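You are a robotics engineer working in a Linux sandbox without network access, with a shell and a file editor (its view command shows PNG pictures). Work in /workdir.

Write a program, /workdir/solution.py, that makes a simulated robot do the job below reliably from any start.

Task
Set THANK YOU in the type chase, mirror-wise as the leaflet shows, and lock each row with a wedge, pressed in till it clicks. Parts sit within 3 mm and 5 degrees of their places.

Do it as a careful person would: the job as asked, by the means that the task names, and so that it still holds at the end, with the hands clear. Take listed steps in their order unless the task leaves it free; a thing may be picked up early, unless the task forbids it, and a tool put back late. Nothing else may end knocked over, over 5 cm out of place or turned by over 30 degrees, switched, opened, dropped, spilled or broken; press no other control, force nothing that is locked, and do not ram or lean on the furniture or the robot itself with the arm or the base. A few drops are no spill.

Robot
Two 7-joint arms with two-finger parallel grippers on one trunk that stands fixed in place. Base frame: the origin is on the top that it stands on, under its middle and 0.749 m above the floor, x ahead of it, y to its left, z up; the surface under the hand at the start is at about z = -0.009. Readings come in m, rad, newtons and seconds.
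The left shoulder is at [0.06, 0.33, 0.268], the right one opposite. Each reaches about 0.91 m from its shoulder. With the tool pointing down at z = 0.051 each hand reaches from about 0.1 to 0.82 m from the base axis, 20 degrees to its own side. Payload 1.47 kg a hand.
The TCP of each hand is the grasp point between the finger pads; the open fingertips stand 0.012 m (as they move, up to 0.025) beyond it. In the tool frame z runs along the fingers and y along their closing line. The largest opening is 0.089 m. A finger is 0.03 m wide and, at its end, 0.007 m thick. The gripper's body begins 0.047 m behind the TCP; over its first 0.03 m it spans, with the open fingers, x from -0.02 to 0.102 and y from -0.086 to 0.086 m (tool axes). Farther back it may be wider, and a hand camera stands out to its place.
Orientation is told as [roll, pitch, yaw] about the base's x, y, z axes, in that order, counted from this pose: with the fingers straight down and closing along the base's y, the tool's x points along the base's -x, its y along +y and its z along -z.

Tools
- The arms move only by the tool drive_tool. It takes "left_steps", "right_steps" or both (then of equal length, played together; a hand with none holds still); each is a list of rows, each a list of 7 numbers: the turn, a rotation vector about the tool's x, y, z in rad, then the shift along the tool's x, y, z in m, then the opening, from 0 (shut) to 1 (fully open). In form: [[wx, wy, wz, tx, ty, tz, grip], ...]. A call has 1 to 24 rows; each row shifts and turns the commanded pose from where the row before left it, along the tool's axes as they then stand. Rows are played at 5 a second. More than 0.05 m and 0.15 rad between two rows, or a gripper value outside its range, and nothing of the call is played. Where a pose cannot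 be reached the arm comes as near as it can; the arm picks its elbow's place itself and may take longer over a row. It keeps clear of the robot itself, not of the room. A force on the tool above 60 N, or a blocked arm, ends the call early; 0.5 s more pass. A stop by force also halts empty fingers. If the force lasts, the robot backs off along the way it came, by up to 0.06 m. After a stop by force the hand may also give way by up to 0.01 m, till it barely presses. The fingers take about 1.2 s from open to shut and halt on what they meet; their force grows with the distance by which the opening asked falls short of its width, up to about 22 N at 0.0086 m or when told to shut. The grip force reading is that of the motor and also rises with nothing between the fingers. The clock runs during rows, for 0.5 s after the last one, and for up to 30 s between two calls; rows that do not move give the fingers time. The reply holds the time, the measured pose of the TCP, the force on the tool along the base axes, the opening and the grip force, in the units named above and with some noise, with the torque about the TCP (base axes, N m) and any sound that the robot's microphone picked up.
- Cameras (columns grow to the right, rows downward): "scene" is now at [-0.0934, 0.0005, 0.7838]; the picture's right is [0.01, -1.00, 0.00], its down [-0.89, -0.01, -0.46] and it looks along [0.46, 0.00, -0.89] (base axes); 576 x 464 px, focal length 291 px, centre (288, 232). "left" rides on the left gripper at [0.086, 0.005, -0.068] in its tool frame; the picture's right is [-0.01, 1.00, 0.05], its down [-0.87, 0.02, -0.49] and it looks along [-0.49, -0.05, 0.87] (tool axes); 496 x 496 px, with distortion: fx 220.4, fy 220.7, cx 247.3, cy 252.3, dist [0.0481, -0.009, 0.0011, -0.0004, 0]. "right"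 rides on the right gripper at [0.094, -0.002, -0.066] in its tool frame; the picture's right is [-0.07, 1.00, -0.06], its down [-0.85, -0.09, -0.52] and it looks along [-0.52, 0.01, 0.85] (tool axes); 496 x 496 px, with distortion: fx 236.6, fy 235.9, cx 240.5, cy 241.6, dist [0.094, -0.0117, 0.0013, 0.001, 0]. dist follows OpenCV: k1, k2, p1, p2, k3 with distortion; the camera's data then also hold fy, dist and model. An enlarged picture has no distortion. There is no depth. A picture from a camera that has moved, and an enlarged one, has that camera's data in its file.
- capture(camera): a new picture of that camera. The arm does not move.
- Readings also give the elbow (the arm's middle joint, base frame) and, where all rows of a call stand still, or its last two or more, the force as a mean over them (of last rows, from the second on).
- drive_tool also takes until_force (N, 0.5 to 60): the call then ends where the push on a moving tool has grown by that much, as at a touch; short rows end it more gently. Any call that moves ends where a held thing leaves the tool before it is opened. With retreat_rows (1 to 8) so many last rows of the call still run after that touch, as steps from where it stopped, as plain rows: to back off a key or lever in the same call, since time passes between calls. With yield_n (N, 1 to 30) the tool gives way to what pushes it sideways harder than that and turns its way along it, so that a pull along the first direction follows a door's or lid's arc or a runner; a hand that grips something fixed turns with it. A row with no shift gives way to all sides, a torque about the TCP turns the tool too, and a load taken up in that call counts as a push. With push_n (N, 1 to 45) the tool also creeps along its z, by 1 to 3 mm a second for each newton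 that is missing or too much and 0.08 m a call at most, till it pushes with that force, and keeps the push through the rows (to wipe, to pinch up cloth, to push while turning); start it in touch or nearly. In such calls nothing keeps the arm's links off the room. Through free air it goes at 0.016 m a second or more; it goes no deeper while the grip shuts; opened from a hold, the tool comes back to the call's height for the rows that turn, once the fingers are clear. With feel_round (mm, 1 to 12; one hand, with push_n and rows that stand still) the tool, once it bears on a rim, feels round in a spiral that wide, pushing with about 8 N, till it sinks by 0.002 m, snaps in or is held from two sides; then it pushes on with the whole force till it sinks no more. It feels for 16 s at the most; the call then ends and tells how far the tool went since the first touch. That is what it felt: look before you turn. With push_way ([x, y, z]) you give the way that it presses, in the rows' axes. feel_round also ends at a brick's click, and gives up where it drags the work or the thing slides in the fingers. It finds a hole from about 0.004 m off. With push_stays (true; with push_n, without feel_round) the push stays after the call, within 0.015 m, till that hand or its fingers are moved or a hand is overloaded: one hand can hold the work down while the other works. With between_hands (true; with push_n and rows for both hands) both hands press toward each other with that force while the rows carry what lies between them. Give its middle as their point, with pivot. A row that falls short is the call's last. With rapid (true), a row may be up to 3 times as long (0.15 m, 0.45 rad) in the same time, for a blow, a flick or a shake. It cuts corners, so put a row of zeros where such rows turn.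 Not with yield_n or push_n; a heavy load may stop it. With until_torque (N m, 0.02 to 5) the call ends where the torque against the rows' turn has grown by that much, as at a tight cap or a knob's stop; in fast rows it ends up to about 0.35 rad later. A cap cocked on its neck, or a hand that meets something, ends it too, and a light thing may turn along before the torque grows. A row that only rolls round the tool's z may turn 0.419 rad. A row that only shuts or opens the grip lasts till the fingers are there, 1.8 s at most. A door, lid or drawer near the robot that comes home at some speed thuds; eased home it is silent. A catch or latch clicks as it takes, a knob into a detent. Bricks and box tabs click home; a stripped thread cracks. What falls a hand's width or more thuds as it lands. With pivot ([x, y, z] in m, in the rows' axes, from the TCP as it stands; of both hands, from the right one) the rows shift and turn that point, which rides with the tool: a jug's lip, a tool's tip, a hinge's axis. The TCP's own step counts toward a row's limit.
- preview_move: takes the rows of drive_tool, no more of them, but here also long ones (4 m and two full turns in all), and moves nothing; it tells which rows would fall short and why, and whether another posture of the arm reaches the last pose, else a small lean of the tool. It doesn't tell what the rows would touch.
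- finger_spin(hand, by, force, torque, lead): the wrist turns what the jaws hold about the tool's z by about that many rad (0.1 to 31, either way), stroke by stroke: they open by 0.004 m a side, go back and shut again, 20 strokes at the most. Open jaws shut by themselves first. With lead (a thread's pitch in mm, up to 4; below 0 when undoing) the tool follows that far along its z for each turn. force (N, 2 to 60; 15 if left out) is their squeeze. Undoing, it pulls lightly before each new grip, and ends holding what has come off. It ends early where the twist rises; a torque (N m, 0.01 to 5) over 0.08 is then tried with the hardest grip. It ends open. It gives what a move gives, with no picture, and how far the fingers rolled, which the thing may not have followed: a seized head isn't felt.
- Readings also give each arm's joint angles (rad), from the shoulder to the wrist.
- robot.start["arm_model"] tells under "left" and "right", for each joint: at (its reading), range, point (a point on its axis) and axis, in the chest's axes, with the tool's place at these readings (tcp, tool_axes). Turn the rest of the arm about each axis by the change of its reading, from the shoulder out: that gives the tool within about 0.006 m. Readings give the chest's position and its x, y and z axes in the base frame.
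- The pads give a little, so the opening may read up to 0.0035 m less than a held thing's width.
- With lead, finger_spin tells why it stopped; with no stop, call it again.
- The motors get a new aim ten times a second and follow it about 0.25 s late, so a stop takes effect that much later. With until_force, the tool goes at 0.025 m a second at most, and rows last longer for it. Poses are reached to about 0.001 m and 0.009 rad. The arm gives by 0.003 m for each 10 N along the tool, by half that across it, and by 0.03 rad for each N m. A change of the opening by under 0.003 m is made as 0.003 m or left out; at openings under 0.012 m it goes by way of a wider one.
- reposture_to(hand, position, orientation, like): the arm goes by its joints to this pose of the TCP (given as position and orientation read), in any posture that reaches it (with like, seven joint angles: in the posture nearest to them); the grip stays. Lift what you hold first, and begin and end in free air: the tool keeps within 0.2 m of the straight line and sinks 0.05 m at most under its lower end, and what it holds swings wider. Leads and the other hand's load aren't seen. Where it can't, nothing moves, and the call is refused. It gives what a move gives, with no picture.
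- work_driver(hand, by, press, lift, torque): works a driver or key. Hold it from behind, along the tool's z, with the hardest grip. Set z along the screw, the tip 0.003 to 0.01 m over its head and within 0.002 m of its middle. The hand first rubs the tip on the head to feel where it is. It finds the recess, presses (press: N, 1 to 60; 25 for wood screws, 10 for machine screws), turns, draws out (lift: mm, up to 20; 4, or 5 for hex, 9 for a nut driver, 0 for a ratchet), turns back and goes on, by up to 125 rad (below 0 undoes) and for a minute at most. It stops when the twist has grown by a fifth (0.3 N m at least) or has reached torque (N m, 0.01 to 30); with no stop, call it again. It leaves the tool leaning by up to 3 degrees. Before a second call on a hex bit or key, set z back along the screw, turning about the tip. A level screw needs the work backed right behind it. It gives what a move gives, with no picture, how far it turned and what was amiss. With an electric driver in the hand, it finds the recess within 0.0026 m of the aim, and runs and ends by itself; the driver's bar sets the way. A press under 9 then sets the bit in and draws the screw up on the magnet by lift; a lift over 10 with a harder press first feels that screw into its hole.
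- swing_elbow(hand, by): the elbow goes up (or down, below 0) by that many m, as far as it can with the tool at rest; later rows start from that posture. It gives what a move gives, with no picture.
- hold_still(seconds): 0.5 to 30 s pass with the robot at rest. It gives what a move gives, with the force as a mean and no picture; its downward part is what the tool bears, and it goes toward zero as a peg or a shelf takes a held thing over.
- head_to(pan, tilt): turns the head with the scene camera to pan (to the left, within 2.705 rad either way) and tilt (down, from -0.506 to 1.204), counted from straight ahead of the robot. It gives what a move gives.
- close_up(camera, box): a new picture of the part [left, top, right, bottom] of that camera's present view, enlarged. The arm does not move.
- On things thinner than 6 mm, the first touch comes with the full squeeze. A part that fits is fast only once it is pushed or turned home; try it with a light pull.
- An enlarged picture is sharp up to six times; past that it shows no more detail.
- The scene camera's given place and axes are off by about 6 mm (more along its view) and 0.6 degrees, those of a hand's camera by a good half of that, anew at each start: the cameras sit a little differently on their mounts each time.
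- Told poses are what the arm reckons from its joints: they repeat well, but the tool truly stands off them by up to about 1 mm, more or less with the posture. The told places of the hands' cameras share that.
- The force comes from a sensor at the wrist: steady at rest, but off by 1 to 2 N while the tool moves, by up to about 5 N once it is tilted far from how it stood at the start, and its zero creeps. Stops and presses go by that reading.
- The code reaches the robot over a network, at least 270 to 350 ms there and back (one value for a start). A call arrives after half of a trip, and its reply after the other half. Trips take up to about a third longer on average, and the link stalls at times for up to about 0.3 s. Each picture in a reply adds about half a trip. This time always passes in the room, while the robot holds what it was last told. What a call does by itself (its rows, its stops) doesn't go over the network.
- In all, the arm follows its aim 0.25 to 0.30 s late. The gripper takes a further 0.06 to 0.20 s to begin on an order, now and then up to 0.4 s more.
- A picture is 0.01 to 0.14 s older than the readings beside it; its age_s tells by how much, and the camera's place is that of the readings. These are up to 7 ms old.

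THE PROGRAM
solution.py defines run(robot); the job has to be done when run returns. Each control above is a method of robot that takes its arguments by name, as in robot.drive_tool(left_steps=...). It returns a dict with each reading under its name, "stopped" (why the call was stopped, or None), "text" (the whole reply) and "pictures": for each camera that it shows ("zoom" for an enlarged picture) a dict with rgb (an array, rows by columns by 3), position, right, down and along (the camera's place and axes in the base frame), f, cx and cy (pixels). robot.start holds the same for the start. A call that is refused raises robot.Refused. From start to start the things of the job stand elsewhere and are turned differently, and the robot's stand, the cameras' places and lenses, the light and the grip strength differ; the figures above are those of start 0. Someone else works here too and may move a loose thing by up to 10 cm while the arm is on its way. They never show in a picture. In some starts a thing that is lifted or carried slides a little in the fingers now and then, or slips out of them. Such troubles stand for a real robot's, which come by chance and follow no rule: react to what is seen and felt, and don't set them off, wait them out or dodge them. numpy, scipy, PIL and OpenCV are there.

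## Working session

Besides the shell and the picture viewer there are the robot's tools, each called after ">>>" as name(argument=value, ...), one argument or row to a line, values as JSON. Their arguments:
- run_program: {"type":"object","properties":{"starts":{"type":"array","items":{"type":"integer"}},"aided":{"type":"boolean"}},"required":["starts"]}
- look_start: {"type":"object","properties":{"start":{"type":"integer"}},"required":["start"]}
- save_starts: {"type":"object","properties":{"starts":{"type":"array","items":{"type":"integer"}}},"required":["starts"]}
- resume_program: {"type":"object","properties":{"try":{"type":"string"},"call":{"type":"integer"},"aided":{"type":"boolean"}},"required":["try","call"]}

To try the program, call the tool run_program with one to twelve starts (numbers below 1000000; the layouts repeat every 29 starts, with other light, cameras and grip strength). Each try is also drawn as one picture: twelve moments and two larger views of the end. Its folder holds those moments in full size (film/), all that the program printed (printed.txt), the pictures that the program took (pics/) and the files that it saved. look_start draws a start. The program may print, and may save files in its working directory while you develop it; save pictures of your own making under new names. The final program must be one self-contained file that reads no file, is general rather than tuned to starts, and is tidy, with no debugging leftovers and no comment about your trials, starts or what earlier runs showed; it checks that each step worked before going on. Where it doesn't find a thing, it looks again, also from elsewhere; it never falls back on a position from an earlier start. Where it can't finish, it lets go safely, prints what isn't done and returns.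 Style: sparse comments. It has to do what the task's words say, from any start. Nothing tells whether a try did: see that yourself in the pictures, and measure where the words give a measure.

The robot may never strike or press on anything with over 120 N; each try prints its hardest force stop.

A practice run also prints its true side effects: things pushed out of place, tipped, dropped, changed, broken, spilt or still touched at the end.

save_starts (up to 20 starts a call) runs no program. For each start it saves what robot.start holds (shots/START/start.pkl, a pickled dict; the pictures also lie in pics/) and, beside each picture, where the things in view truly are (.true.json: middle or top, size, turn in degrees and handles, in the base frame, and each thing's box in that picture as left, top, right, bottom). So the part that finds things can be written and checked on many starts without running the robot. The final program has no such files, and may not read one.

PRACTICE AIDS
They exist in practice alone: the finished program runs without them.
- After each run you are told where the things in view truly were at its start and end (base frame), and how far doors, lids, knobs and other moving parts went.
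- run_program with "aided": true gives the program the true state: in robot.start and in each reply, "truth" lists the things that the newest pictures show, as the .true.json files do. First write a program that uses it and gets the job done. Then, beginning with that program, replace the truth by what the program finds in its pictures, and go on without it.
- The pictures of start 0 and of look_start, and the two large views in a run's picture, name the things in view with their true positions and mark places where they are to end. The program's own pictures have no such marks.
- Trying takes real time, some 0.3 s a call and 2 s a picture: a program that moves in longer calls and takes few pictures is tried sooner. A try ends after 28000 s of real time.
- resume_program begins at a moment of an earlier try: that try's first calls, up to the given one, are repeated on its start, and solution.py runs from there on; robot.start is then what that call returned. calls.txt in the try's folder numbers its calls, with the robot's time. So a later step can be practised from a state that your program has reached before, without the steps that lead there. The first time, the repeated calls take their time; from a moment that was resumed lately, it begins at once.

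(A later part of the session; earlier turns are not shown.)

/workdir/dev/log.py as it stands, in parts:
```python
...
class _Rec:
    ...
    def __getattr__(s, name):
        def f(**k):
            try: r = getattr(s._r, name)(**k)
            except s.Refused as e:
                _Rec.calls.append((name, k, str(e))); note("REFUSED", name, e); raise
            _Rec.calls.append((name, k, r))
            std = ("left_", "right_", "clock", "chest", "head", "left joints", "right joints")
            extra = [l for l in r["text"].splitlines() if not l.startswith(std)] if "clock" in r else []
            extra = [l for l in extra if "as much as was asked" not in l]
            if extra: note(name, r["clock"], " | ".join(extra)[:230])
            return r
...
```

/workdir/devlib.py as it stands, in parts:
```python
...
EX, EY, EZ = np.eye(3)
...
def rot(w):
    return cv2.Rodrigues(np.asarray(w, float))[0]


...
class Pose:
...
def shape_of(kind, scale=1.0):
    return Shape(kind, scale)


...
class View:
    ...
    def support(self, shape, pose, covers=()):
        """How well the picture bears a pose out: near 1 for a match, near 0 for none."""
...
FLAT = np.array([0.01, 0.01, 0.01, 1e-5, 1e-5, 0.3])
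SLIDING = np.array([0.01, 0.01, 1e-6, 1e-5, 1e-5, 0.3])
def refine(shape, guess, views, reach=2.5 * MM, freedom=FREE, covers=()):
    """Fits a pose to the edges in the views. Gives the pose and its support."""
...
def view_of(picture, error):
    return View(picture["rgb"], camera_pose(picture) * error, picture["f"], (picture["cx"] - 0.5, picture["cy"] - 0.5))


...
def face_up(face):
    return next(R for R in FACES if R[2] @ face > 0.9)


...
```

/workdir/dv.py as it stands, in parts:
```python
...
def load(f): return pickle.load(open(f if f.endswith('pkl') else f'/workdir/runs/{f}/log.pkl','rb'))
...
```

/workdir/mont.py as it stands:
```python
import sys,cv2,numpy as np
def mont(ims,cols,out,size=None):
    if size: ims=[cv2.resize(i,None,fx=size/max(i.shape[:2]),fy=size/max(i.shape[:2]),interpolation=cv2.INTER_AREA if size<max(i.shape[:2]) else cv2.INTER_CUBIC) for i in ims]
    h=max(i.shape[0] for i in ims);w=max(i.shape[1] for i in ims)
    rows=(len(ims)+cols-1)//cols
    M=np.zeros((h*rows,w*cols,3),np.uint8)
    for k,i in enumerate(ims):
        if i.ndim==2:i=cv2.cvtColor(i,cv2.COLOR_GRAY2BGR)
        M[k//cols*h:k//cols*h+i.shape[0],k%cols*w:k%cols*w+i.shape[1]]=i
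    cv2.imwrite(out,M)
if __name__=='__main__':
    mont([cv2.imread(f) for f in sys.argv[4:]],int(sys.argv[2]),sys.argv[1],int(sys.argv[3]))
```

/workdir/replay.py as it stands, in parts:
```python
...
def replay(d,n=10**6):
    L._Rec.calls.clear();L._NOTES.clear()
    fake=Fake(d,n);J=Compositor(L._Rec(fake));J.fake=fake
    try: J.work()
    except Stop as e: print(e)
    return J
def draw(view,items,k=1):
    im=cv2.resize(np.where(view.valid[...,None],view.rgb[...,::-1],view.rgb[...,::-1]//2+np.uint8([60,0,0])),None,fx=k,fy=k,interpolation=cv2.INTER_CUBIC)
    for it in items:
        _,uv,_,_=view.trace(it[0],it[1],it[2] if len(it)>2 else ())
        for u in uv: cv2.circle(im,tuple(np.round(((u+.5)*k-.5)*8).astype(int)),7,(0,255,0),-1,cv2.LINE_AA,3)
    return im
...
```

```bash
cd /workdir && grep -n "TROUBLE\|MOVE\|check\|REFUSED" runs/012_start0/notes.txt | cut -c1-200 | head -70; tail -42 runs/012_start0/notes.txt | head -32 | cut -c1-200
```

```text
45:[60] MOVE T left set 0.27 pick 0.22 lean 0.00 -> [ 304.55 -145.06    9.17] y-87.7 t0.0
55:[76] check T [-0.05 -0.19  0.45] [ 0.    0.   -0.31]
58:[78] MOVE H right set 0.39 pick 0.35 lean 0.00 -> [ 303.61 -117.35    9.16] y-87.7 t0.0
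67:[95] check H [-0.54  0.28  0.48] [ 0.    0.   -0.09]
70:[97] MOVE A right set 2.48 pick 2.30 lean 0.00 -> [301.55 -87.29   9.4 ] y-87.6 t0.0
80:[114] check A [-0.03 -0.32  0.07] [ 0.    0.   -0.01]
83:[116] MOVE N right set 1.69 pick 1.65 lean nan -> [300.88 -55.33   9.48] y92.4 t0.0
93:[132] check N [-0.55  0.28  0.13] [-0.   -0.    0.09]
96:[134] MOVE K right set 1.38 pick 1.30 lean nan -> [299.56 -24.58   9.71] y-87.6 t0.0
108:[155] check K [-0.43 -0.32  1.07] [ 0.    0.   -0.29]
109:[155] MOVE wedge right put 0.76 pick 0.38 lean 60.16 -> [230.26   3.34  18.25] y-57.6 t0.0
114:[168] MOVE wedge right set 0.27 pick 0.24 lean 0.00 -> [298.6   -0.62   7.92] y-87.6 t0.0
127:[189] check wedge [-0.31  0.01 -0.12] [ 0.    0.   -0.27]
128:[189] MOVE Y left set 0.29 pick 0.23 lean nan -> [ 245.55 -111.46    9.61] y-87.6 t0.0
137:[206] check Y [-0.08  0.4   0.28] [ 0.    0.   -0.15]
139:[208] MOVE O left set 0.34 pick 0.26 lean nan -> [244.12 -80.1    9.19] y92.3 t0.0
148:[224] check O [-0.55  0.2   0.83] [-0.   -0.    0.04]
149:[224] MOVE U right set 0.42 pick 0.27 lean nan -> [243.24 -54.76   8.9 ] y-87.6 t0.0
158:[241] check U [-0.98 -0.3  -0.03] [0.   0.   0.19]
159:[241] MOVE wedge right put 2.92 pick 0.54 lean 14.47 -> [230.18   3.68  14.93] y2.5 t90.0
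164:[254] MOVE wedge left put 0.74 pick 0.33 lean 60.16 -> [230.18   3.68  18.03] y-27.5 t0.0
169:[268] MOVE wedge right set 0.34 pick 0.28 lean 0.00 -> [242.27 -35.34   7.7 ] y-87.5 t0.0
182:[290] check wedge [-0.48 -0.24  0.02] [ 0.    0.   -0.17]
185:[292] check T [-0.13 -0.2   0.64] [ 0.    0.   -0.04]
187:[292] check H [-1.11  0.19  1.29] [ 0.    0.   -0.05]
189:[292] check A [-0.42 -0.49  1.02] [0.   0.   0.14]
191:[292] check N [0.05 0.43 0.91] [-0.   -0.    0.08]
193:[292] check K [-0.71 -0.31  0.86] [0.   0.   0.14]
195:[292] check wedge [ 1.27  0.17 -4.04] [-0.35 -7.36 -0.43]
196:[292] TROUBLE the wedge of THANK is not in its place
197:[292] TROUBLE no way was found to bring the wedge to its place
198:[292] TROUBLE no way was found to bring the wedge to its place
199:[292] TROUBLE no way was found to bring the wedge to its place
200:[292] TROUBLE no way was found to bring the wedge to its place
201:[292] TROUBLE no way was found to bring the wedge to its place
202:[292] TROUBLE no way was found to bring the wedge to its place
203:[292] TROUBLE no way was found to bring the wedge to its place
204:[292] TROUBLE no way was found to bring the wedge to its place
205:[292] TROUBLE no way was found to bring the wedge to its place
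206:[292] TROUBLE no way was found to bring the wedge to its place
[258]   refit wedge [231.44   4.3   13.74] y2.2 t89.9 0.93 moved [ 0.28  0.12 -1.02]
[261] gripped 35.20 35.12 [-0.8 -0.6  0.8] [-0.57  0.14  0.31]
[264] held [-0.25 -0.03  0.55] -0.00 0.82
[266] put True [-0.32 -0.03 -0.35] [-1.  -0.7  1.5]
[268] MOVE wedge right set 0.34 pick 0.28 lean 0.00 -> [242.27 -35.34   7.7 ] y-87.5 t0.0
[272]   refit wedge [229.88   2.95  16.89] y-28.1 t1.1 0.95 moved [ 0.12 -0.6  -0.74]
[275] gripped 35.20 35.12 [-0.5 -0.6  1. ] [ 0.03 -0.56 -0.42]
[278] held [-0.55 -0.49 -0.2 ] -0.00 0.92
[279] chase [272.97 -77.32   7.93] y-87.6 t0.0 0.91
[281] entry 0 True [-0.19  0.64  8.57] [-0.15 -1.09  0.4 ]
[283] held [ 1.07  0.35 -0.8 ] -0.00 0.88
[284] chase [272.72 -77.14   8.02] y-87.6 t0.0 0.87
[286] drive_tool 513.70 heard: snap
[286] entry 0 True [-0.2  -0.05 -0.23] [-2.15 -1.21 -2.  ]
[287] pushed [-0.06  0.2  -0.23] [-0.5 -0.3  0.8] True
[290] chase [273.05 -76.96   8.11] y-87.6 t0.0 0.92
[290]   refit wedge [242.12 -34.63   8.13] y-87.7 t0.5 0.89 moved [-0.26  0.47  0.02]
[290] check wedge [-0.48 -0.24  0.02] [ 0.    0.   -0.17]
[292] chase [272.96 -77.77   7.77] y-87.6 t0.0 0.93
[292]   refit T [ 304.52 -146.06   10.16] y-87.6 t0.9 0.90 moved [-0.2   0.12  0.64]
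[292] check T [-0.13 -0.2   0.64] [ 0.    0.   -0.04]
[292]   refit H [ 303.71 -117.26   10.82] y-87.6 t0.7 0.90 moved [0.15 1.11 1.29]
[292] check H [-1.11  0.19  1.29] [ 0.    0.   -0.05]
[292]   refit A [301.76 -87.06  10.55] y-87.5 t1.1 0.89 moved [-0.51  0.4   1.02]
[292] check A [-0.42 -0.49  1.02] [0.   0.   0.14]
[292]   refit N [300.51 -55.76  10.44] y92.5 t1.4 0.93 moved [-0.43  0.03  0.91]
[292] check N [0.05 0.43 0.91] [-0.   -0.    0.08]
[292]   refit K [299.3  -24.18  10.39] y-87.5 t1.1 0.93 moved [-0.34  0.69  0.86]
[292] check K [-0.71 -0.31  0.86] [0.   0.   0.14]
[292]   refit wedge [298.86  -2.13   3.73] y-88.1 t7.4 0.96 moved [ 0.23 -1.26 -4.04]
[292] check wedge [ 1.27  0.17 -4.04] [-0.35 -7.36 -0.43]
[292] TROUBLE the wedge of THANK is not in its place
```

```bash
cd /workdir && cut -c1-250 runs/012_start3/notes.txt | grep -v "options\|^ *\[ *[-0-9]*\.[0-9 ]\|^ \[\[" | uniq -f1 | head -150
```

```text
[10] chase [240.34 -44.68  11.  ] y-10.4 t0.0 206.05 0.92
[12] chase [247.59 -46.34   8.5 ] y-10.3 t0.0 0.82
[14] chase [247.14 -46.21   8.86] y-10.3 t0.0 0.82
[16] chase [249.58 -42.49  10.73] y-10.4 t0.0 0.82
[18] chase [247.7  -40.46   9.78] y-10.3 t0.0 0.93
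[20] chase [245.22 -42.71  10.22] y-10.3 t0.0 0.92
[22] chase [245.46 -41.49  10.07] y-10.4 t0.0 0.92
[25] drive_tool 46.20 stops so far: 1, the hardest at 60 N | stopped in row 10 (right hand): the force on the tool passed its limit at 60 N (the readings are from after the stop); the commanded pose is now the measured one
[25] felt 14.11 seen 10.07
[26] drive_tool 47.50 stops so far: 1, the hardest at 60 N
[27] drive_tool 49.60 stops so far: 1, the hardest at 60 N
[27] hand_eye [-0.55  1.02 -2.3  -2.69 -8.44  7.01] 204.92 [247.87 -42.65] 14.11 
[28] reposture_to 54.10 stops so far: 1, the hardest at 60 N
[29] reposture_to 56.60 stops so far: 1, the hardest at 60 N
[30] chase [249.62 -40.24  11.97] y-10.9 t0.0 0.84
[31] reposture_to 60.40 stops so far: 1, the hardest at 60 N
[32] chase [250.17 -44.15  12.63] y-10.9 t0.0 0.93
[33] reposture_to 64.10 stops so far: 1, the hardest at 60 N
[34] chase [247.2  -43.46  11.98] y-10.9 t0.0 0.93
[35] reposture_to 68.40 stops so far: 1, the hardest at 60 N
[36] chase [250.42 -42.58  12.34] y-10.9 t0.0 0.90
[37] reposture_to 70.30 stops so far: 1, the hardest at 60 N
[38] chase [250.79 -43.28  12.4 ] y-10.9 t0.0 0.93
[39] drive_tool 73.00 stops so far: 1, the hardest at 60 N
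[40] reposture_to 74.50 stops so far: 1, the hardest at 60 N
[41] drive_tool 77.50 stops so far: 1, the hardest at 60 N
[41] felt 14.51 seen 12.40
[42] drive_tool 78.80 stops so far: 1, the hardest at 60 N
[43] drive_tool 80.80 stops so far: 1, the hardest at 60 N
[43] hand_eye [ 1.22  1.63 -1.8   0.34  1.92 -4.13] 204.92 [249.01 -42.37] 14.51 
[43]   letter Y [485.58 145.81  18.76] y157.5 t23.1
[43]   letter A [481.04 230.79  18.05] y-19.6 t1.0
[43]   letter N [376.42 236.81  18.05] y-26.8 t1.9
[43]   letter O [405.79  99.81  18.11] y-0.0 t1.0
[43]   letter H [ 324.52 -297.21   18.05] y39.5 t1.1
[43]   letter K [ 246.5  -326.06   18.16] y127.0 t1.1
[43]   letter T [ 242.57 -198.4    18.1 ] y-103.2 t1.7
[43]   letter U [ 342.84 -389.03   18.15] y-134.7 t0.9
[43]   lump wedge [ 333.49 -214.81   11.47] y-27.9 t95.0 0.89
[44] reposture_to 87.60 stops so far: 1, the hardest at 60 N
[45] reposture_to 89.60 stops so far: 1, the hardest at 60 N
[47] reposture_to 93.80 stops so far: 1, the hardest at 60 N
[49] reposture_to 100.40 stops so far: 1, the hardest at 60 N
[50]   examined wedge [ 328.62 -212.81   13.62] y-107.6 t90.0 [1. 0. 0.] 0.59
[50]   lump wedge [302.82 144.72  11.41] y76.3 t72.5 0.74
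[51] reposture_to 104.20 stops so far: 1, the hardest at 60 N
[52] reposture_to 106.30 stops so far: 1, the hardest at 60 N
[54] reposture_to 110.70 stops so far: 1, the hardest at 60 N
[56] reposture_to 117.20 stops so far: 1, the hardest at 60 N
[57]   examined wedge [296.18 143.36  14.3 ] y-105.8 t91.5 [1. 0. 0.] 0.88
[57]   lump wedge [319.27 -27.32  18.45] y171.5 t148.8 0.72
[58] reposture_to 120.80 stops so far: 1, the hardest at 60 N
[60] reposture_to 128.30 stops so far: 1, the hardest at 60 N
[62] reposture_to 132.70 stops so far: 1, the hardest at 60 N
[63]   examined wedge [312.57  -9.77  38.88] y79.4 t69.4 [1. 0. 0.] 0.43
[63]   lump wedge [278.43 -76.16  18.47] y-10.1 t145.7 0.71
[64] reposture_to 135.40 stops so far: 1, the hardest at 60 N
[66] reposture_to 139.60 stops so far: 1, the hardest at 60 N
[68] reposture_to 146.30 stops so far: 1, the hardest at 60 N
[69]   examined wedge [282.23 -77.49  10.36] y-11.1 t141.1 [-0. -0. -1.] 0.40
[69]   lump wedge [191.31  23.72  18.4 ] y-173.4 t94.9 0.68
[70] reposture_to 149.20 stops so far: 1, the hardest at 60 N
[72] reposture_to 153.60 stops so far: 1, the hardest at 60 N
[74] reposture_to 157.30 stops so far: 1, the hardest at 60 N
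[75]   examined wedge [201.34  22.77   7.12] y-100.1 t106.3 [-1. -0. -0.] 0.61
[76] reposture_to 162.60 stops so far: 1, the hardest at 60 N
[77] reposture_to 164.00 stops so far: 1, the hardest at 60 N
[78]   letter K [ 243.93 -325.12   15.15] y126.8 t1.2
[78]   letter H [ 323.04 -297.21   15.61] y39.5 t1.3
[79] reposture_to 167.00 stops so far: 1, the hardest at 60 N
[80] reposture_to 168.60 stops so far: 1, the hardest at 60 N
[81]   lump wedge [ 73.32 257.54  11.44] y87.6 t102.7 0.67
[81] TROUBLE no hand could get there to look
[82] reposture_to 183.70 stops so far: 1, the hardest at 60 N
[83]   refit T [ 241.81 -197.76   18.68] y-103.0 t0.2 0.85 moved [-0.75  0.64  0.58]
[83] MOVE T left set 0.46 pick 0.38 lean 0.00 -> [320.8  -27.27  16.22] y-10.6 t0.0
[84] drive_tool 187.00 stops so far: 1, the hardest at 60 N
[85] reposture_to 190.10 stops so far: 1, the hardest at 60 N
[86]   refit T [ 242.33 -198.02   18.55] y-103.1 t0.4 0.85 moved [ 0.52 -0.26 -0.13]
[87] drive_tool 193.00 stops so far: 1, the hardest at 60 N
[88] drive_tool 195.10 stops so far: 1, the hardest at 60 N
[89] drive_tool 197.00 stops so far: 1, the hardest at 60 N
[89] gripped 33.90 34.15 [-0.1  0.2  0.3] [ 0.07 -0.01  0.35]
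[90] drive_tool 199.10 stops so far: 1, the hardest at 60 N
[91] reposture_to 201.70 stops so far: 1, the hardest at 60 N
[92] held [ 1.15 -0.67 -1.05] -0.00 0.89
[93] chase [248.56 -42.41  14.46] y-10.7 t0.0 0.86
[94] drive_tool 205.20 stops so far: 1, the hardest at 60 N
[95] drive_tool 207.20 stops so far: 1, the hardest at 60 N
[95] entry 0 True [ 0.87 -0.29  8.33] [ 0.29  0.06 -0.4 ]
[96] drive_tool 208.30 stops so far: 1, the hardest at 60 N
[97] held [-0.43  0.6   0.53] -0.00 0.85
[98] chase [248.56 -42.54  14.34] y-10.7 t0.0 0.84
[99] drive_tool 210.50 stops so far: 1, the hardest at 60 N
[100] drive_tool 212.40 stops so far: 1, the hardest at 60 N
[100] entry 0 True [ 0.06 -0.07  0.52] [ 0.41 -0.02  0.5 ]
[101] drive_tool 213.50 stops so far: 1, the hardest at 60 N
[101] slid [0.41 0.04 1.22] [ 0.34  0.37 -0.1 ]
[102] drive_tool 215.20 stops so far: 1, the hardest at 60 N
[103] drive_tool 216.90 stops so far: 1, the hardest at 60 N
[104] chase [248.62 -42.7   14.25] y-10.7 t0.0 0.88
[104]   refit T [320.62 -27.31  16.73] y-10.8 t0.3 0.87 moved [0.19 0.38 0.77]
[104] check T [0.12 0.41 0.77] [-0.    0.   -0.12]
[105] reposture_to 219.80 stops so far: 1, the hardest at 60 N
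[106] reposture_to 221.40 stops so far: 1, the hardest at 60 N
[107]   refit H [ 322.08 -297.36   16.52] y39.8 t0.7 0.79 moved [-2.45 -0.15 -1.53]
[107]   refit K [ 243.08 -325.63   16.53] y126.5 t0.7 0.81 moved [-3.42  0.43 -1.64]
[107] MOVE H right set 0.44 pick 0.35 lean nan -> [293.83 -22.67  15.96] y169.3 t0.0
[108] drive_tool 224.00 stops so far: 1, the hardest at 60 N
[109] reposture_to 225.80 stops so far: 1, the hardest at 60 N
[110]   refit H [ 323.6  -297.42   17.38] y39.3 t0.2 0.89 moved [ 1.52 -0.06  0.86]
[111] drive_tool 228.50 stops so far: 1, the hardest at 60 N
[112] drive_tool 230.80 stops so far: 1, the hardest at 60 N
[113] drive_tool 232.80 stops so far: 1, the hardest at 60 N
[113] gripped 0.00 34.15 [ 0.3 -0.2  0.3] [ 0.04 -0.    0.02]
[114] drive_tool 234.90 stops so far: 1, the hardest at 60 N
[114] TROUBLE the fingers did not close on the H
[115] drive_tool 237.60 stops so far: 1, the hardest at 60 N
[115] MOVE H right set 0.51 pick 0.43 lean nan -> [293.83 -22.67  15.96] y169.3 t0.0
[116] drive_tool 239.00 stops so far: 1, the hardest at 60 N
[117] reposture_to 243.60 stops so far: 1, the hardest at 60 N
[118]   refit H [ 310.03 -283.76   14.82] y32.0 t1.1 0.08 moved [-13.57  13.66  -2.57]
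[118] TROUBLE the H is not where it was
[119] reposture_to 245.90 stops so far: 1, the hardest at 60 N
[120]   letter U [ 343.22 -387.32   14.85] y-135.8 t1.1
[120]   letter H [ 269.35 -272.13   15.66] y39.5 t0.3
[120]   letter K [ 245.99 -323.06   15.13] y126.6 t1.3
[120]   lump wedge [ 444.82 -343.4    11.45] y136.9 t82.6 0.74
[121] reposture_to 254.40 stops so far: 1, the hardest at 60 N
[123] reposture_to 258.20 stops so far: 1, the hardest at 60 N
[124] reposture_to 259.50 stops so far: 1, the hardest at 60 N
[126] reposture_to 264.70 stops so far: 1, the hardest at 60 N
[127]   examined wedge [ 433.11 -329.19   19.29] y165.0 t22.2 [0. 0. 1.] 0.26
[128] reposture_to 267.80 stops so far: 1, the hardest at 60 N
[129]   refit H [ 266.88 -274.51   18.17] y39.3 t1.1 0.84 moved [-2.47 -2.38  2.51]
[129]   refit K [ 243.45 -324.46   17.69] y126.6 t1.3 0.82 moved [0.36 1.16 1.16]
[129] MOVE H right put 2.81 pick 0.48 lean 14.90 -> [162.57 -65.3   26.  ] y49.3 t0.0
[130] drive_tool 270.80 stops so far: 1, the hardest at 60 N
[131] reposture_to 273.10 stops so far: 1, the hardest at 60 N
[132]   refit H [ 268.12 -275.81   17.73] y39.3 t0.3 0.88 moved [ 1.25 -1.3  -0.44]
[132]   refit K [ 244.77 -326.22   17.72] y126.5 t0.9 0.82 moved [ 1.32 -1.76  0.04]
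[133] drive_tool 275.90 stops so far: 1, the hardest at 60 N
[134] drive_tool 278.20 stops so far: 1, the hardest at 60 N
[135] drive_tool 280.10 stops so far: 1, the hardest at 60 N
[135] gripped 33.90 34.15 [ 0.2 -0.5  0.9] [ 0.08 -0.57 -0.28]
[136] drive_tool 282.20 stops so far: 1, the hardest at 60 N
[137] reposture_to 284.40 stops so far: 1, the hardest at 60 N
[138] held [ 0.73  1.32 -0.76] 0.00 0.81
[139] drive_tool 287.00 stops so far: 1, the hardest at 60 N
[140] drive_tool 289.80 stops so far: 1, the hardest at 60 N
```

```bash
cd /workdir && cat > t1.py <<'E'
import pickle,numpy as np
st,calls=pickle.load(open('runs/012_start3/calls.pkl','rb'))
print([t for t in st['truth'] if t['name']=='type chase'])
for i in (22,23,24,25,39,40,41):
    n,k,r=calls[i]
    h='right' if i<30 else 'left'
    print(i+1,n,{a:(np.round(b[0],4).tolist(),len(b)) if 'steps' in a else b for a,b in k.items() if a!='like'}); print('  ->',r['clock'],r[h+'_position'],r[h+'_orientation'],r[h+'_force'],r[h+'_grip_width'],r['stopped'])
print(calls[24][2]['text'][-600:])
for n,k,r in calls[:110]:
    if isinstance(r,dict) and r.get('truth'):
        t=[t for t in r['truth'] if t['name']=='type chase']
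        if t: print(t[0]['centre'],t[0]['yaw'],end='; ')
E
python3 t1.py
```

```text
[{'name': 'type chase', 'centre': [0.249, -0.043, 0.006], 'size': [0.205, 0.128, 0.016], 'yaw': -11.0, 'tilt': 0, 'foot_top_z': [-0.002, 0.014]}]
23 drive_tool {'right_steps': ([0.0, 0.0, 0.0, 0.0, 0.0, 0.0, 0.2809], 2)}
  -> 42.1 [0.2366, -0.0956, 0.1131] [0.002, -0.002, 1.398] [-0.1, -0.1, 0.0] 0.0252 None
24 reposture_to {'hand': 'right', 'position': [0.15907489146121545, -0.06473008948957915, 0.07495673977584472], 'orientation': [0.0, 0.0, 1.5707963267948966]}
  -> 43.5 [0.1589, -0.0651, 0.0746] [0.0, 0.005, 1.567] [0.0, -0.5, 0.1] 0.0252 None
25 drive_tool {'right_steps': ([0.0, -0.0001, -0.0001, -0.0, -0.0, 0.0048, 0.2809], 11), 'until_force': 3.0}
  -> 46.2 [0.1592, -0.0639, 0.039] [0.002, 0.003, 1.567] [-0.1, 0.0, 0.0] 0.0252 stopped in row 10 (right hand): the force on the tool passed its limit at 60 N (the readings are from after the stop); the commanded pose is now the measured one
26 drive_tool {'right_steps': ([0.0002, -0.0003, -0.0004, 0.0001, 0.0, -0.018, 0.2809], 2)}
  -> 47.5 [0.1593, -0.064, 0.0752] [0.002, 0.003, 1.567] [-0.3, -0.2, -0.3] 0.0252 None
40 reposture_to {'hand': 'left', 'position': [0.3224907336928802, -0.09594846496110282, 0.07728626604870299], 'orientation': [0.0, 0.0, 1.5707963267948966]}
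  -> 74.5 [0.3232, -0.0961, 0.0776] [0.005, -0.005, 1.573] [0.7, -0.1, 0.3] 0.0252 None
41 drive_tool {'left_steps': ([0.0001, 0.0001, 0.0, 0.0, 0.0, 0.0048, 0.2809], 11), 'until_force': 3.0}
  -> 77.5 [0.3225, -0.0962, 0.0394] [0.0, 0.0, 1.572] [0.2, 0.5, 0.0] 0.0252 stopped in row 10 (left hand): the force on the tool changed by as much as was asked; the commanded pose now lies on the row's line, as far along as the tool got
42 drive_tool {'left_steps': ([0.0, 0.0, 0.0001, -0.0, 0.0, -0.0189, 0.2809], 2)}
  -> 78.8 [0.3225, -0.0957, 0.0776] [-0.002, 0.0, 1.574] [0.3, 0.2, -0.3] 0.0252 None
[-0.1, 0.0, 0.0]
right_moment: [0.0, -0.02, 0.0]
right_grip_width: 0.0252
right_grip_force: 0.1
right_joint angles: [1.164, -0.19, 0.056, 2.902, 0.026, 0.433, 2.77]
right_elbow: [0.056, -0.332, 0.5661]
right joints allow a turn about the tool's z of: [0.349, -6.283]
chest position: [-0.0001, 0.0001, 0.2682]
chest axes: [[1.0, 0.0, 0.0], [0.0, 1.0, 0.0], [0.0, 0.0, 1.0]]
head pan, tilt: [0.0, 1.052]
stops so far: 1, the hardest at 60 N
stopped in row 10 (right hand): the force on the tool passed its limit at 60 N (the readings are from after the stop); the commanded pose is now the measured one
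[0.249, -0.043, 0.006] -11.0; [0.249, -0.043, 0.006] -11.0; [0.249, -0.043, 0.006] -11.0; [0.249, -0.043, 0.006] -11.0; [0.249, -0.043, 0.006] -11.0; [0.249, -0.043, 0.006] -11.0; [0.249, -0.043, 0.006] -11.0; [0.249, -0.043, 0.006] -11.0; [0.249, -0.043, 0.006] -11.0; [0.249, -0.043, 0.006] -11.0; [0.249, -0.043, 0.006] -11.0; [0.249, -0.043, 0.006] -11.0; [0.249, -0.043, 0.006] -11.0; [0.249, -0.043, 0.006] -11.0; [0.249, -0.043, 0.006] -11.0; [0.249, -0.043, 0.006] -11.0; [0.249, -0.043, 0.006] -11.0; [0.249, -0.043, 0.006] -11.0; [0.249, -0.043, 0.006] -11.0; [0.249, -0.043, 0.006] -11.0; [0.249, -0.043, 0.006] -11.0; [0.249, -0.043, 0.006] -11.0; [0.249, -0.043, 0.006] -11.0; [0.249, -0.043, 0.006] -11.0; [0.249, -0.043, 0.006] -11.0; [0.249, -0.043, 0.006] -11.0; [0.249, -0.043, 0.006] -11.0; [0.249, -0.043, 0.006] -11.0; [0.249, -0.043, 0.006] -11.0; [0.249, -0.043, 0.006] -11.0; [0.249, -0.043, 0.006] -11.0; [0.249, -0.043, 0.006] -11.0; [0.249, -0.043, 0.006] -11.0; [0.249, -0.043, 0.006] -11.0; [0.249, -0.043, 0.006] -11.0; [0.249, -0.043, 0.006] -11.0; [0.249, -0.043, 0.006] -11.0; [0.249, -0.043, 0.006] -11.0; [0.249, -0.043, 0.006] -11.0; [0.249, -0.043, 0.006] -11.0; [0.249, -0.043, 0.006] -11.0; [0.249, -0.043, 0.006] -11.0; [0.249, -0.043, 0.006] -11.0; [0.249, -0.043, 0.006] -11.0; [0.249, -0.043, 0.006] -11.0; [0.249, -0.043, 0.006] -11.0; [0.249, -0.043, 0.006] -11.0; [0.249, -0.043, 0.006] -11.0; [0.249, -0.043, 0.006] -11.0; [0.249, -0.043, 0.006] -11.0; [0.249, -0.043, 0.006] -11.0; [0.249, -0.043, 0.006] -11.0; [0.249, -0.043, 0.006] -11.0; [0.249, -0.043, 0.006] -11.0; [0.249, -0.043, 0.006] -11.0; [0.249, -0.043, 0.006] -11.0; [0.249, -0.043, 0.006] -11.0; [0.249, -0.043, 0.006] -11.0; [0.249, -0.043, 0.006] -11.0; [0.249, -0.043, 0.006] -11.0; [0.249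, -0.043, 0.006] -11.0; [0.249, -0.043, 0.006] -11.0; [0.249, -0.043, 0.006] -11.0; [0.249, -0.043, 0.006] -11.0; [0.249, -0.043, 0.006] -11.0; [0.249, -0.043, 0.006] -11.0; [0.249, -0.043, 0.006] -11.0; [0.249, -0.043, 0.006] -11.0; [0.249, -0.043, 0.006] -11.0; [0.249, -0.043, 0.006] -11.0; [0.249, -0.043, 0.006] -11.0; [0.249, -0.043, 0.006] -11.0; [0.249, -0.043, 0.006] -11.0; [0.249, -0.043, 0.006] -11.0; [0.249, -0.043, 0.006] -11.0; [0.249, -0.043, 0.006] -11.0; [0.249, -0.043, 0.006] -11.0; [0.249, -0.043, 0.006] -11.0; [0.249, -0.043, 0.006] -11.0; [0.249, -0.043, 0.006] -11.0; [0.249, -0.043, 0.006] -11.0; [0.249, -0.043, 0.006] -11.0; [0.249, -0.043, 0.006] -11.0; [0.249, -0.043, 0.006] -11.0; [0.249, -0.043, 0.006] -11.0; [0.249, -0.043, 0.006] -11.0; [0.249, -0.043, 0.006] -11.0; [0.249, -0.043, 0.006] -11.0; [0.249, -0.043, 0.006] -11.0; [0.249, -0.043, 0.006] -11.0; [0.249, -0.043, 0.006] -11.0; [0.249, -0.043, 0.006] -11.0; [0.249, -0.043, 0.006] -11.0; [0.249, -0.043, 0.006] -11.0; [0.249, -0.043, 0.006] -11.0; [0.249, -0.043, 0.006] -11.0; [0.249, -0.043, 0.006] -11.0; [0.249, -0.043, 0.006] -11.0; [0.249, -0.043, 0.006] -11.0; [0.249, -0.043, 0.006] -11.0; [0.249, -0.043, 0.006] -11.0; [0.249, -0.043, 0.006] -11.0; [0.249, -0.043, 0.006] -11.0; [0.249, -0.043, 0.006] -11.0; [0.249, -0.043, 0.006] -11.0; [0.249, -0.043, 0.006] -11.0; [0.249, -0.043, 0.006] -11.0; [0.249, -0.043, 0.006] -11.0; [0.249, -0.043, 0.006] -11.0; [0.249, -0.043, 0.006] -11.0; 
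```

```bash
cd /workdir && sed -i 's/if "as much as was asked" not in l\]/if "as much as was asked" not in l and not l.startswith(("stops so far", "hardest press"))]/' dev/log.py && cat > nn.sh <<'E'
#!/bin/bash
# nn.sh RUN from to [pattern]
awk -v a=$2 -v b=$3 '/^\[[0-9]+\]/{n=substr($1,2)+0; if(n>=a&&n<=b)print}' /workdir/runs/$1/notes.txt | grep -v "stops so far: [0-9]*, the hardest at [0-9]* N$" | grep "${4:-.}" | cut -c1-${W:-200} | uniq -f1
E
chmod +x nn.sh; ./nn.sh 012_start3 44 75 options; ./nn.sh 012_start3 140 1000 "TROUBLE\|MOVE\|check\|REFUSED\|lump\|examined\|entry"
```

```text
[50]    options [('wedge', -18, 0.46), ('wedge', -18, 0.46), ('wedge', 26, 0.56), ('wedge', 26, 0.56), ('wedge', -66, 0.37), ('wedge', 40, 0.59), ('wedge', 40, 0.59), ('wedge', -34, 0.42)]
[50]    options [('wedge', 40, 0.59), ('wedge', 6, 0.53), ('wedge', 6, 0.53), ('wedge', 40, 0.59)]
[57]    options [('wedge', 155, 0.88), ('wedge', 155, 0.88), ('wedge', 155, 0.88), ('wedge', 155, 0.88), ('wedge', 155, 0.88), ('wedge', -24, 0.47), ('wedge', 155, 0.88), ('wedge', 155, 0.88), ('wedge
[57]    options [('wedge', 155, 0.88), ('wedge', 102, 0.73), ('wedge', 102, 0.73), ('wedge', 155, 0.88)]
[63]    options [('wedge', -17, 0.48), ('wedge', -16, 0.49), ('wedge', -36, 0.43), ('wedge', -86, 0.3), ('wedge', -124, 0.2), ('wedge', -124, 0.2), ('wedge', -80, 0.26), ('wedge', -80, 0.26), ('wedge'
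[63]    options [('wedge', -47, 0.43), ('wedge', -61, 0.37), ('wedge', -61, 0.37), ('wedge', -47, 0.43)]
[69]    options [('wedge', -57, 0.36), ('wedge', -57, 0.36), ('wedge', -107, 0.25), ('wedge', -49, 0.4), ('wedge', -44, 0.41), ('wedge', -89, 0.28), ('wedge', -33, 0.4)]
[69]    options [('wedge', -33, 0.4), ('wedge', -95, 0.18), ('wedge', -95, 0.18), ('wedge', -33, 0.4)]
[75]    options [('wedge', 10, 0.55), ('wedge', 10, 0.55), ('wedge', -97, 0.27), ('wedge', -99, 0.26), ('wedge', -17, 0.44), ('wedge', -17, 0.44), ('wedge', 10, 0.55), ('wedge', -80, 0.28), ('wedge', 
[75]    options [('wedge', 10, 0.55), ('wedge', 22, 0.61), ('wedge', 22, 0.61), ('wedge', 10, 0.55)]
[142] MOVE H right set 0.24 pick 0.20 lean 0.00 -> [293.83 -22.67  15.96] y-10.7 t0.0
[154] entry 0 True [-0.49 -0.08  7.45] [ 0.09 -1.    0.3 ]
[159] entry 0 True [-0.13  0.25 -0.11] [ 0.49 -0.41  0.7 ]
[163] check H [1.08 0.06 1.49] [ 0.59 -2.87 -0.27]
[166] MOVE A left set 0.32 pick 0.26 lean 0.00 -> [263.81 -18.04  15.19] y-11.0 t0.0
[178] entry 0 True [ 0.31 -0.11  0.27] [0.42 0.49 0.6 ]
[182] check A [-0.45  0.22  1.05] [-0.    0.   -0.08]
[182] MOVE N left put 2.66 pick 0.31 lean nan -> [162.67 -65.16  26.19] y-40.7 t0.0
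[195] MOVE N right set 0.30 pick 0.26 lean 0.00 -> [234.07 -11.24  16.14] y-10.7 t0.0
[208] entry 0 True [ 0.13  0.63 -0.3 ] [ 0.29 -0.45  0.7 ]
[212] check N [-0.09 -0.23  0.47] [-0.   -0.   -0.88]
[212] MOVE K left put 3.24 pick 0.68 lean 14.90 -> [162.84 -64.37  25.47] y168.9 t0.0
[222] TROUBLE no free way was found for the left arm
[228] MOVE K left put 3.08 pick 0.62 lean 14.90 -> [162.84 -64.37  25.47] y138.9 t0.0
[242] MOVE K right set 0.40 pick 0.24 lean 0.00 -> [205.06  -5.13  15.43] y-11.1 t0.0
[255] entry 0 True [-0.04  0.13  7.58] [ 0.19 -0.47 -0.3 ]
[260] entry 0 True [0.11 0.41 7.89] [ 0.41 -1.04  0.3 ]
[263] entry 0.50 True [-0.16 -0.24  7.49] [-0.   -0.51 -0.  ]
[266] entry -0.50 True [-0.1   0.46  0.39] [ 0.18 -0.37  0.7 ]
[270] check K [-0.04 -0.33  1.43] [ 0.    0.   -0.15]
[270] MOVE wedge left put 1.39 pick 0.94 lean 53.29 -> [161.71 -65.77  23.5 ] y-71.2 t0.0
[284] MOVE wedge left set 0.34 pick 0.28 lean 0.00 -> [181.09  -2.07  13.46] y-11.2 t0.0
[296] entry 0 True [ 0.3  -0.32  1.7 ] [0.26 0.25 0.2 ]
[300] check wedge [-0.1  -0.2   2.65] [0.   0.   0.54]
[303] check wedge [-0.03 -0.26  2.92] [0.   0.   0.48]
[311] check wedge [0.16 0.06 1.6 ] [ 0.    0.   -0.98]
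[313] MOVE Y left set 0.42 pick 0.29 lean 20.34 -> [281.09 -82.65  16.05] y-8.9 t0.0
[326] entry 0 True [ 0.32 -0.16  8.16] [ 0.34 -0.86  0.5 ]
[331] entry 0 True [ 0.57 -0.19  7.99] [ 0.39 -0.55 -0.2 ]
[334] entry 0.50 True [ 0.06 -0.67  0.29] [ 0.73 -1.4   0.4 ]
[338] check Y [-0.4   0.36  1.23] [0.   0.   0.02]
[340] MOVE O left set 0.28 pick 0.25 lean 0.00 -> [252.1  -78.33  16.24] y-8.9 t0.0
[352] entry 0 True [ 0.61 -0.36  0.11] [ 0.46 -0.33  0.4 ]
[356] check O [-0.66  0.29  0.81] [ 0.   -0.    0.39]
[359] MOVE U right set 0.29 pick 0.22 lean nan -> [227.66 -74.31  16.14] y-8.9 t0.0
[371] entry 0 True [ 0.53  0.08 -0.42] [ 0.25  0.34 -0.1 ]
[375] check U [-0.69 -0.55  0.68] [ 0.   -0.   -0.79]
[392]   lump wedge [ 247.18 -108.1    18.39] y-62.5 t95.4 0.67
[398]   examined wedge [ 244.3  -104.89    6.96] y-99.1 t87.3 [1. 0. 0.] 0.56
[403]   lump wedge [507.23 -96.2   11.41] y71.6 t89.1 0.72
[411]   examined wedge [495.23 -80.82   9.98] y167.3 t102.3 [-1. -0. -0.] 0.35
[411]   lump wedge [517.75   1.81  11.45] y-153.3 t78.6 0.70
[416]   lump wedge [546.62 -23.74  11.44] y-14.5 t90.6 0.87
[423]   examined wedge [549.38 -35.46  29.96] y51.2 t85.9 [-0. -1. -0.] 0.33
[426]   lump wedge [ 319.75 -392.19   11.45] y-106.7 t69.2 0.87
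[432]   examined wedge [ 312.63 -387.64    8.8 ] y73.8 t21.2 [0. 0. 1.] 0.20
[432]   lump wedge [ 314.83 -206.37   11.45] y164.9 t103.8 0.85
[438]   examined wedge [ 328.27 -212.23   13.73] y-109.5 t98.6 [-1. -0. -0.] 0.58
[438]   lump wedge [ 506.09 -251.93   11.47] y164.2 t76.0 0.68
[445]   examined wedge [ 490.45 -255.88   29.81] y50.7 t24.7 [0. 0. 1.] 0.32
[448]   lump wedge [377.57 305.34  11.43] y-103.3 t157.7 0.68
[456]   examined wedge [394.39 302.18   2.25] y71.5 t100.8 [1. 0. 0.] 0.37
[465]   lump wedge [ 329.   -213.36   11.46] y-104.5 t86.3 0.90
[471]   examined wedge [ 328.34 -212.88   13.71] y-107.3 t91.3 [1. 0. 0.] 0.64
[471] MOVE wedge left put 0.86 pick 0.42 lean 60.16 -> [168.73 -74.65  23.85] y-69.1 t0.0
[485] MOVE wedge right set 0.31 pick 0.24 lean 0.00 -> [208.27 -70.78  13.8 ] y-9.1 t0.0
[498] entry 0 True [-0.05  0.13  0.89] [ 0.44 -0.84  0.5 ]
[502] check wedge [-0.64  0.09  1.57] [ 0.   -0.   -0.64]
[505] check wedge [-1.01  0.32  1.93] [ 0.   -0.   -0.16]
[513] check wedge [-0.16 -0.07  0.22] [ 0.   -0.   -0.27]
[515] check T [-1.08  0.22  1.88] [ 0.   -0.    0.46]
[515] check H [-2.39 -0.17  2.26] [ 0.   -0.   -0.01]
[515] check A [-0.98  0.26  1.63] [ 0.   -0.   -0.34]
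[515] check N [-0.29 -0.16  0.67] [ 0.  -0.  -0.4]
[515] check K [ 0.61 -0.34  1.22] [ 0.12 -5.06 -0.22]
[515] TROUBLE the K of THANK is not in its place
[515] TROUBLE no way was found to bring the K to its place
```

```bash
cd /workdir && cat > t1.py <<'E'
from replay import *
st,calls=pickle.load(open('runs/012_start3/calls.pkl','rb'))
ims=[]
for i in (45,47,49,52,54,56):
    r=calls[i][2]; ims.append(r['pictures']['zoom']['rgb'][...,::-1]); print([(t['centre'],t['yaw']) for t in r['truth'] if 'wedge' in t['name']])
mont(ims,3,'v1.png',450)
E
python3 t1.py
```

```text
[([0.296, 0.143, 0.014], -107.0), ([0.328, -0.213, 0.014], -106.0)]
[([0.296, 0.143, 0.014], -107.0), ([0.328, -0.213, 0.014], -106.0)]
[([0.296, 0.143, 0.014], -107.0), ([0.328, -0.213, 0.014], -106.0)]
[([0.296, 0.143, 0.014], -107.0), ([0.328, -0.213, 0.014], -106.0)]
[([0.296, 0.143, 0.014], -107.0), ([0.328, -0.213, 0.014], -106.0)]
[([0.296, 0.143, 0.014], -107.0), ([0.328, -0.213, 0.014], -106.0)]
```

View /workdir/v1.png

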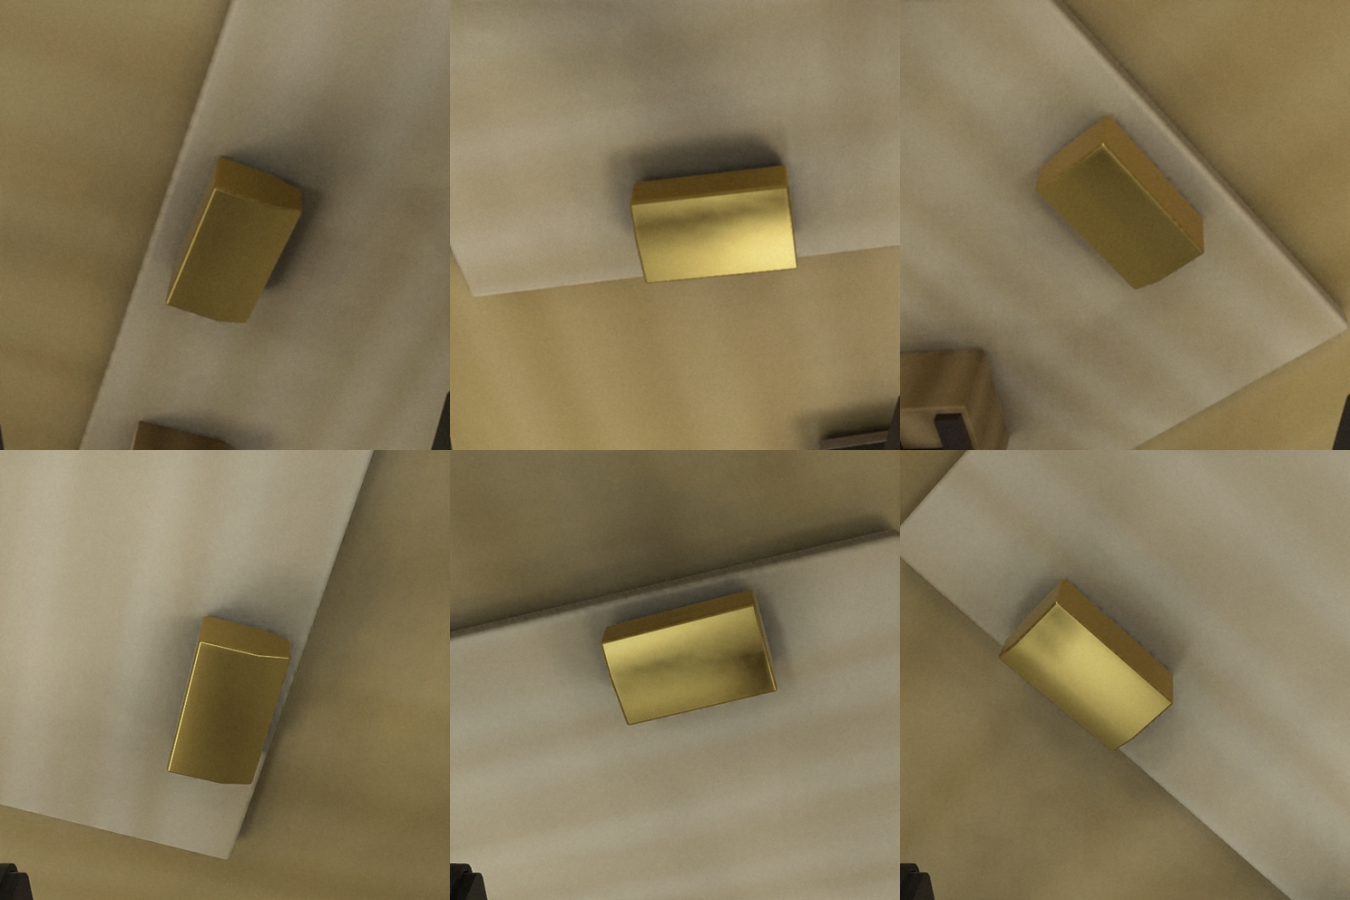

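```bash
cd /workdir && grep -A5 hand_eye runs/012_start3/notes.txt | cut -c1-120; cat > t1.py <<'E'
from replay import *
J=replay('012_start3',44)
st,calls=J.fake.start,J.fake.calls
sh=shape_of('wedge',J.room.scale)
ims=[]
for arm,idx,p,yaw in (('right',(45,47,49),(0.3286,-0.2128,0.0136),-107.6),('left',(52,54,56),(0.2962,0.1434,0.0143),-105.8)):
  for i in idx:
    v=view_of(calls[i][2]['pictures']['zoom'],J.arms[arm].mount_error)
    g=Pose(p,rot(EZ*np.radians(yaw))@face_up(EX))
    q,s=refine(sh,g,[v],freedom=SLIDING);q2,s2=refine(sh,g,[v],freedom=FLAT)
    print(calls[i][1]['camera'],v.support(sh,g),(q.p-g.p)*1e3,s,(q2.p-g.p)*1e3,s2,calls[i][2]['pictures']['zoom'].get('age_s'),calls[i-1][2][arm+'_joint angles'])
    ims.append(draw(v,[(sh,g)]))
mont(ims,3,'v1.png',450)
E
python3 t1.py
```

```text
[27] hand_eye [-0.55  1.02 -2.3  -2.69 -8.44  7.01] 204.92 [247.87 -42.65] 14.11 
 [[ 0.98 -1.08 -1.04  0.76 -0.09 -0.12]
 [-0.94  0.3   2.94  3.22 -1.04 -0.25]
 [ 0.66 -0.32  0.81 -0.04  0.06  0.12]
 [-0.92  0.72 -0.92  1.53 -0.15  0.03]
 [ 0.12  0.17 -0.24  1.38 -0.06  0.22]]
--
[43] hand_eye [ 1.22  1.63 -1.8   0.34  1.92 -4.13] 204.92 [249.01 -42.37] 14.51 
 [[ 0.15  0.11 -0.07  0.13 -1.18 -0.01]
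 [ 0.38 -0.56  0.77  0.85  0.07 -0.08]
 [ 0.01  0.09 -0.66  0.61  0.14 -0.02]
 [-0.96  0.   -0.    0.63 -0.21  0.13]
 [ 0.18  0.3  -0.04  0.99 -0.23 -0.02]]
end
right 0.41590427366357324 [-0.7  -1.54 -0.  ] 0.8299747721673234 [-1.73 -1.51 -1.63] 0.8451642461772182 0.028 [0.389, -0.344, 0.019, 2.836, 0.01, 0.651, 0.401]
right 0.4773984646726997 [-1.47  0.4  -0.  ] 0.9089355978856996 [-0.98  1.07 -1.43] 0.907273651229703 0.051 [0.41, -0.332, -0.01, 2.827, -0.007, 0.642, 2.499]
right 0.8125782620788814 [ 0.12 -0.04 -0.  ] 0.818997181983853 [ 0.53 -0.64 -1.2 ] 0.8168362142890724 0.048 [0.422, -0.344, -0.038, 2.833, -0.019, 0.654, -1.691]
left 0.9214581857748658 [-0.07  0.09 -0.  ] 0.9271530712400624 [-0.83  0.19 -1.68] 0.936458913977025 0.052 [0.677, -0.342, 0.033, 2.812, 0.01, 0.672, 0.696]
left 0.9227235270884662 [ 0.08 -0.04 -0.  ] 0.9291247593942358 [ 0.52  0.47 -1.39] 0.9442338010602214 0.048 [0.635, -0.367, -0.028, 2.829, -0.017, 0.682, -1.471]
left 0.862956611771217 [-0.17 -0.18 -0.  ] 0.8844682403780714 [-0.09 -0.46 -0.67] 0.8923057387681697 0.051 [0.59, -0.267, 0.052, 2.745, 0.024, 0.661, 2.712]
```

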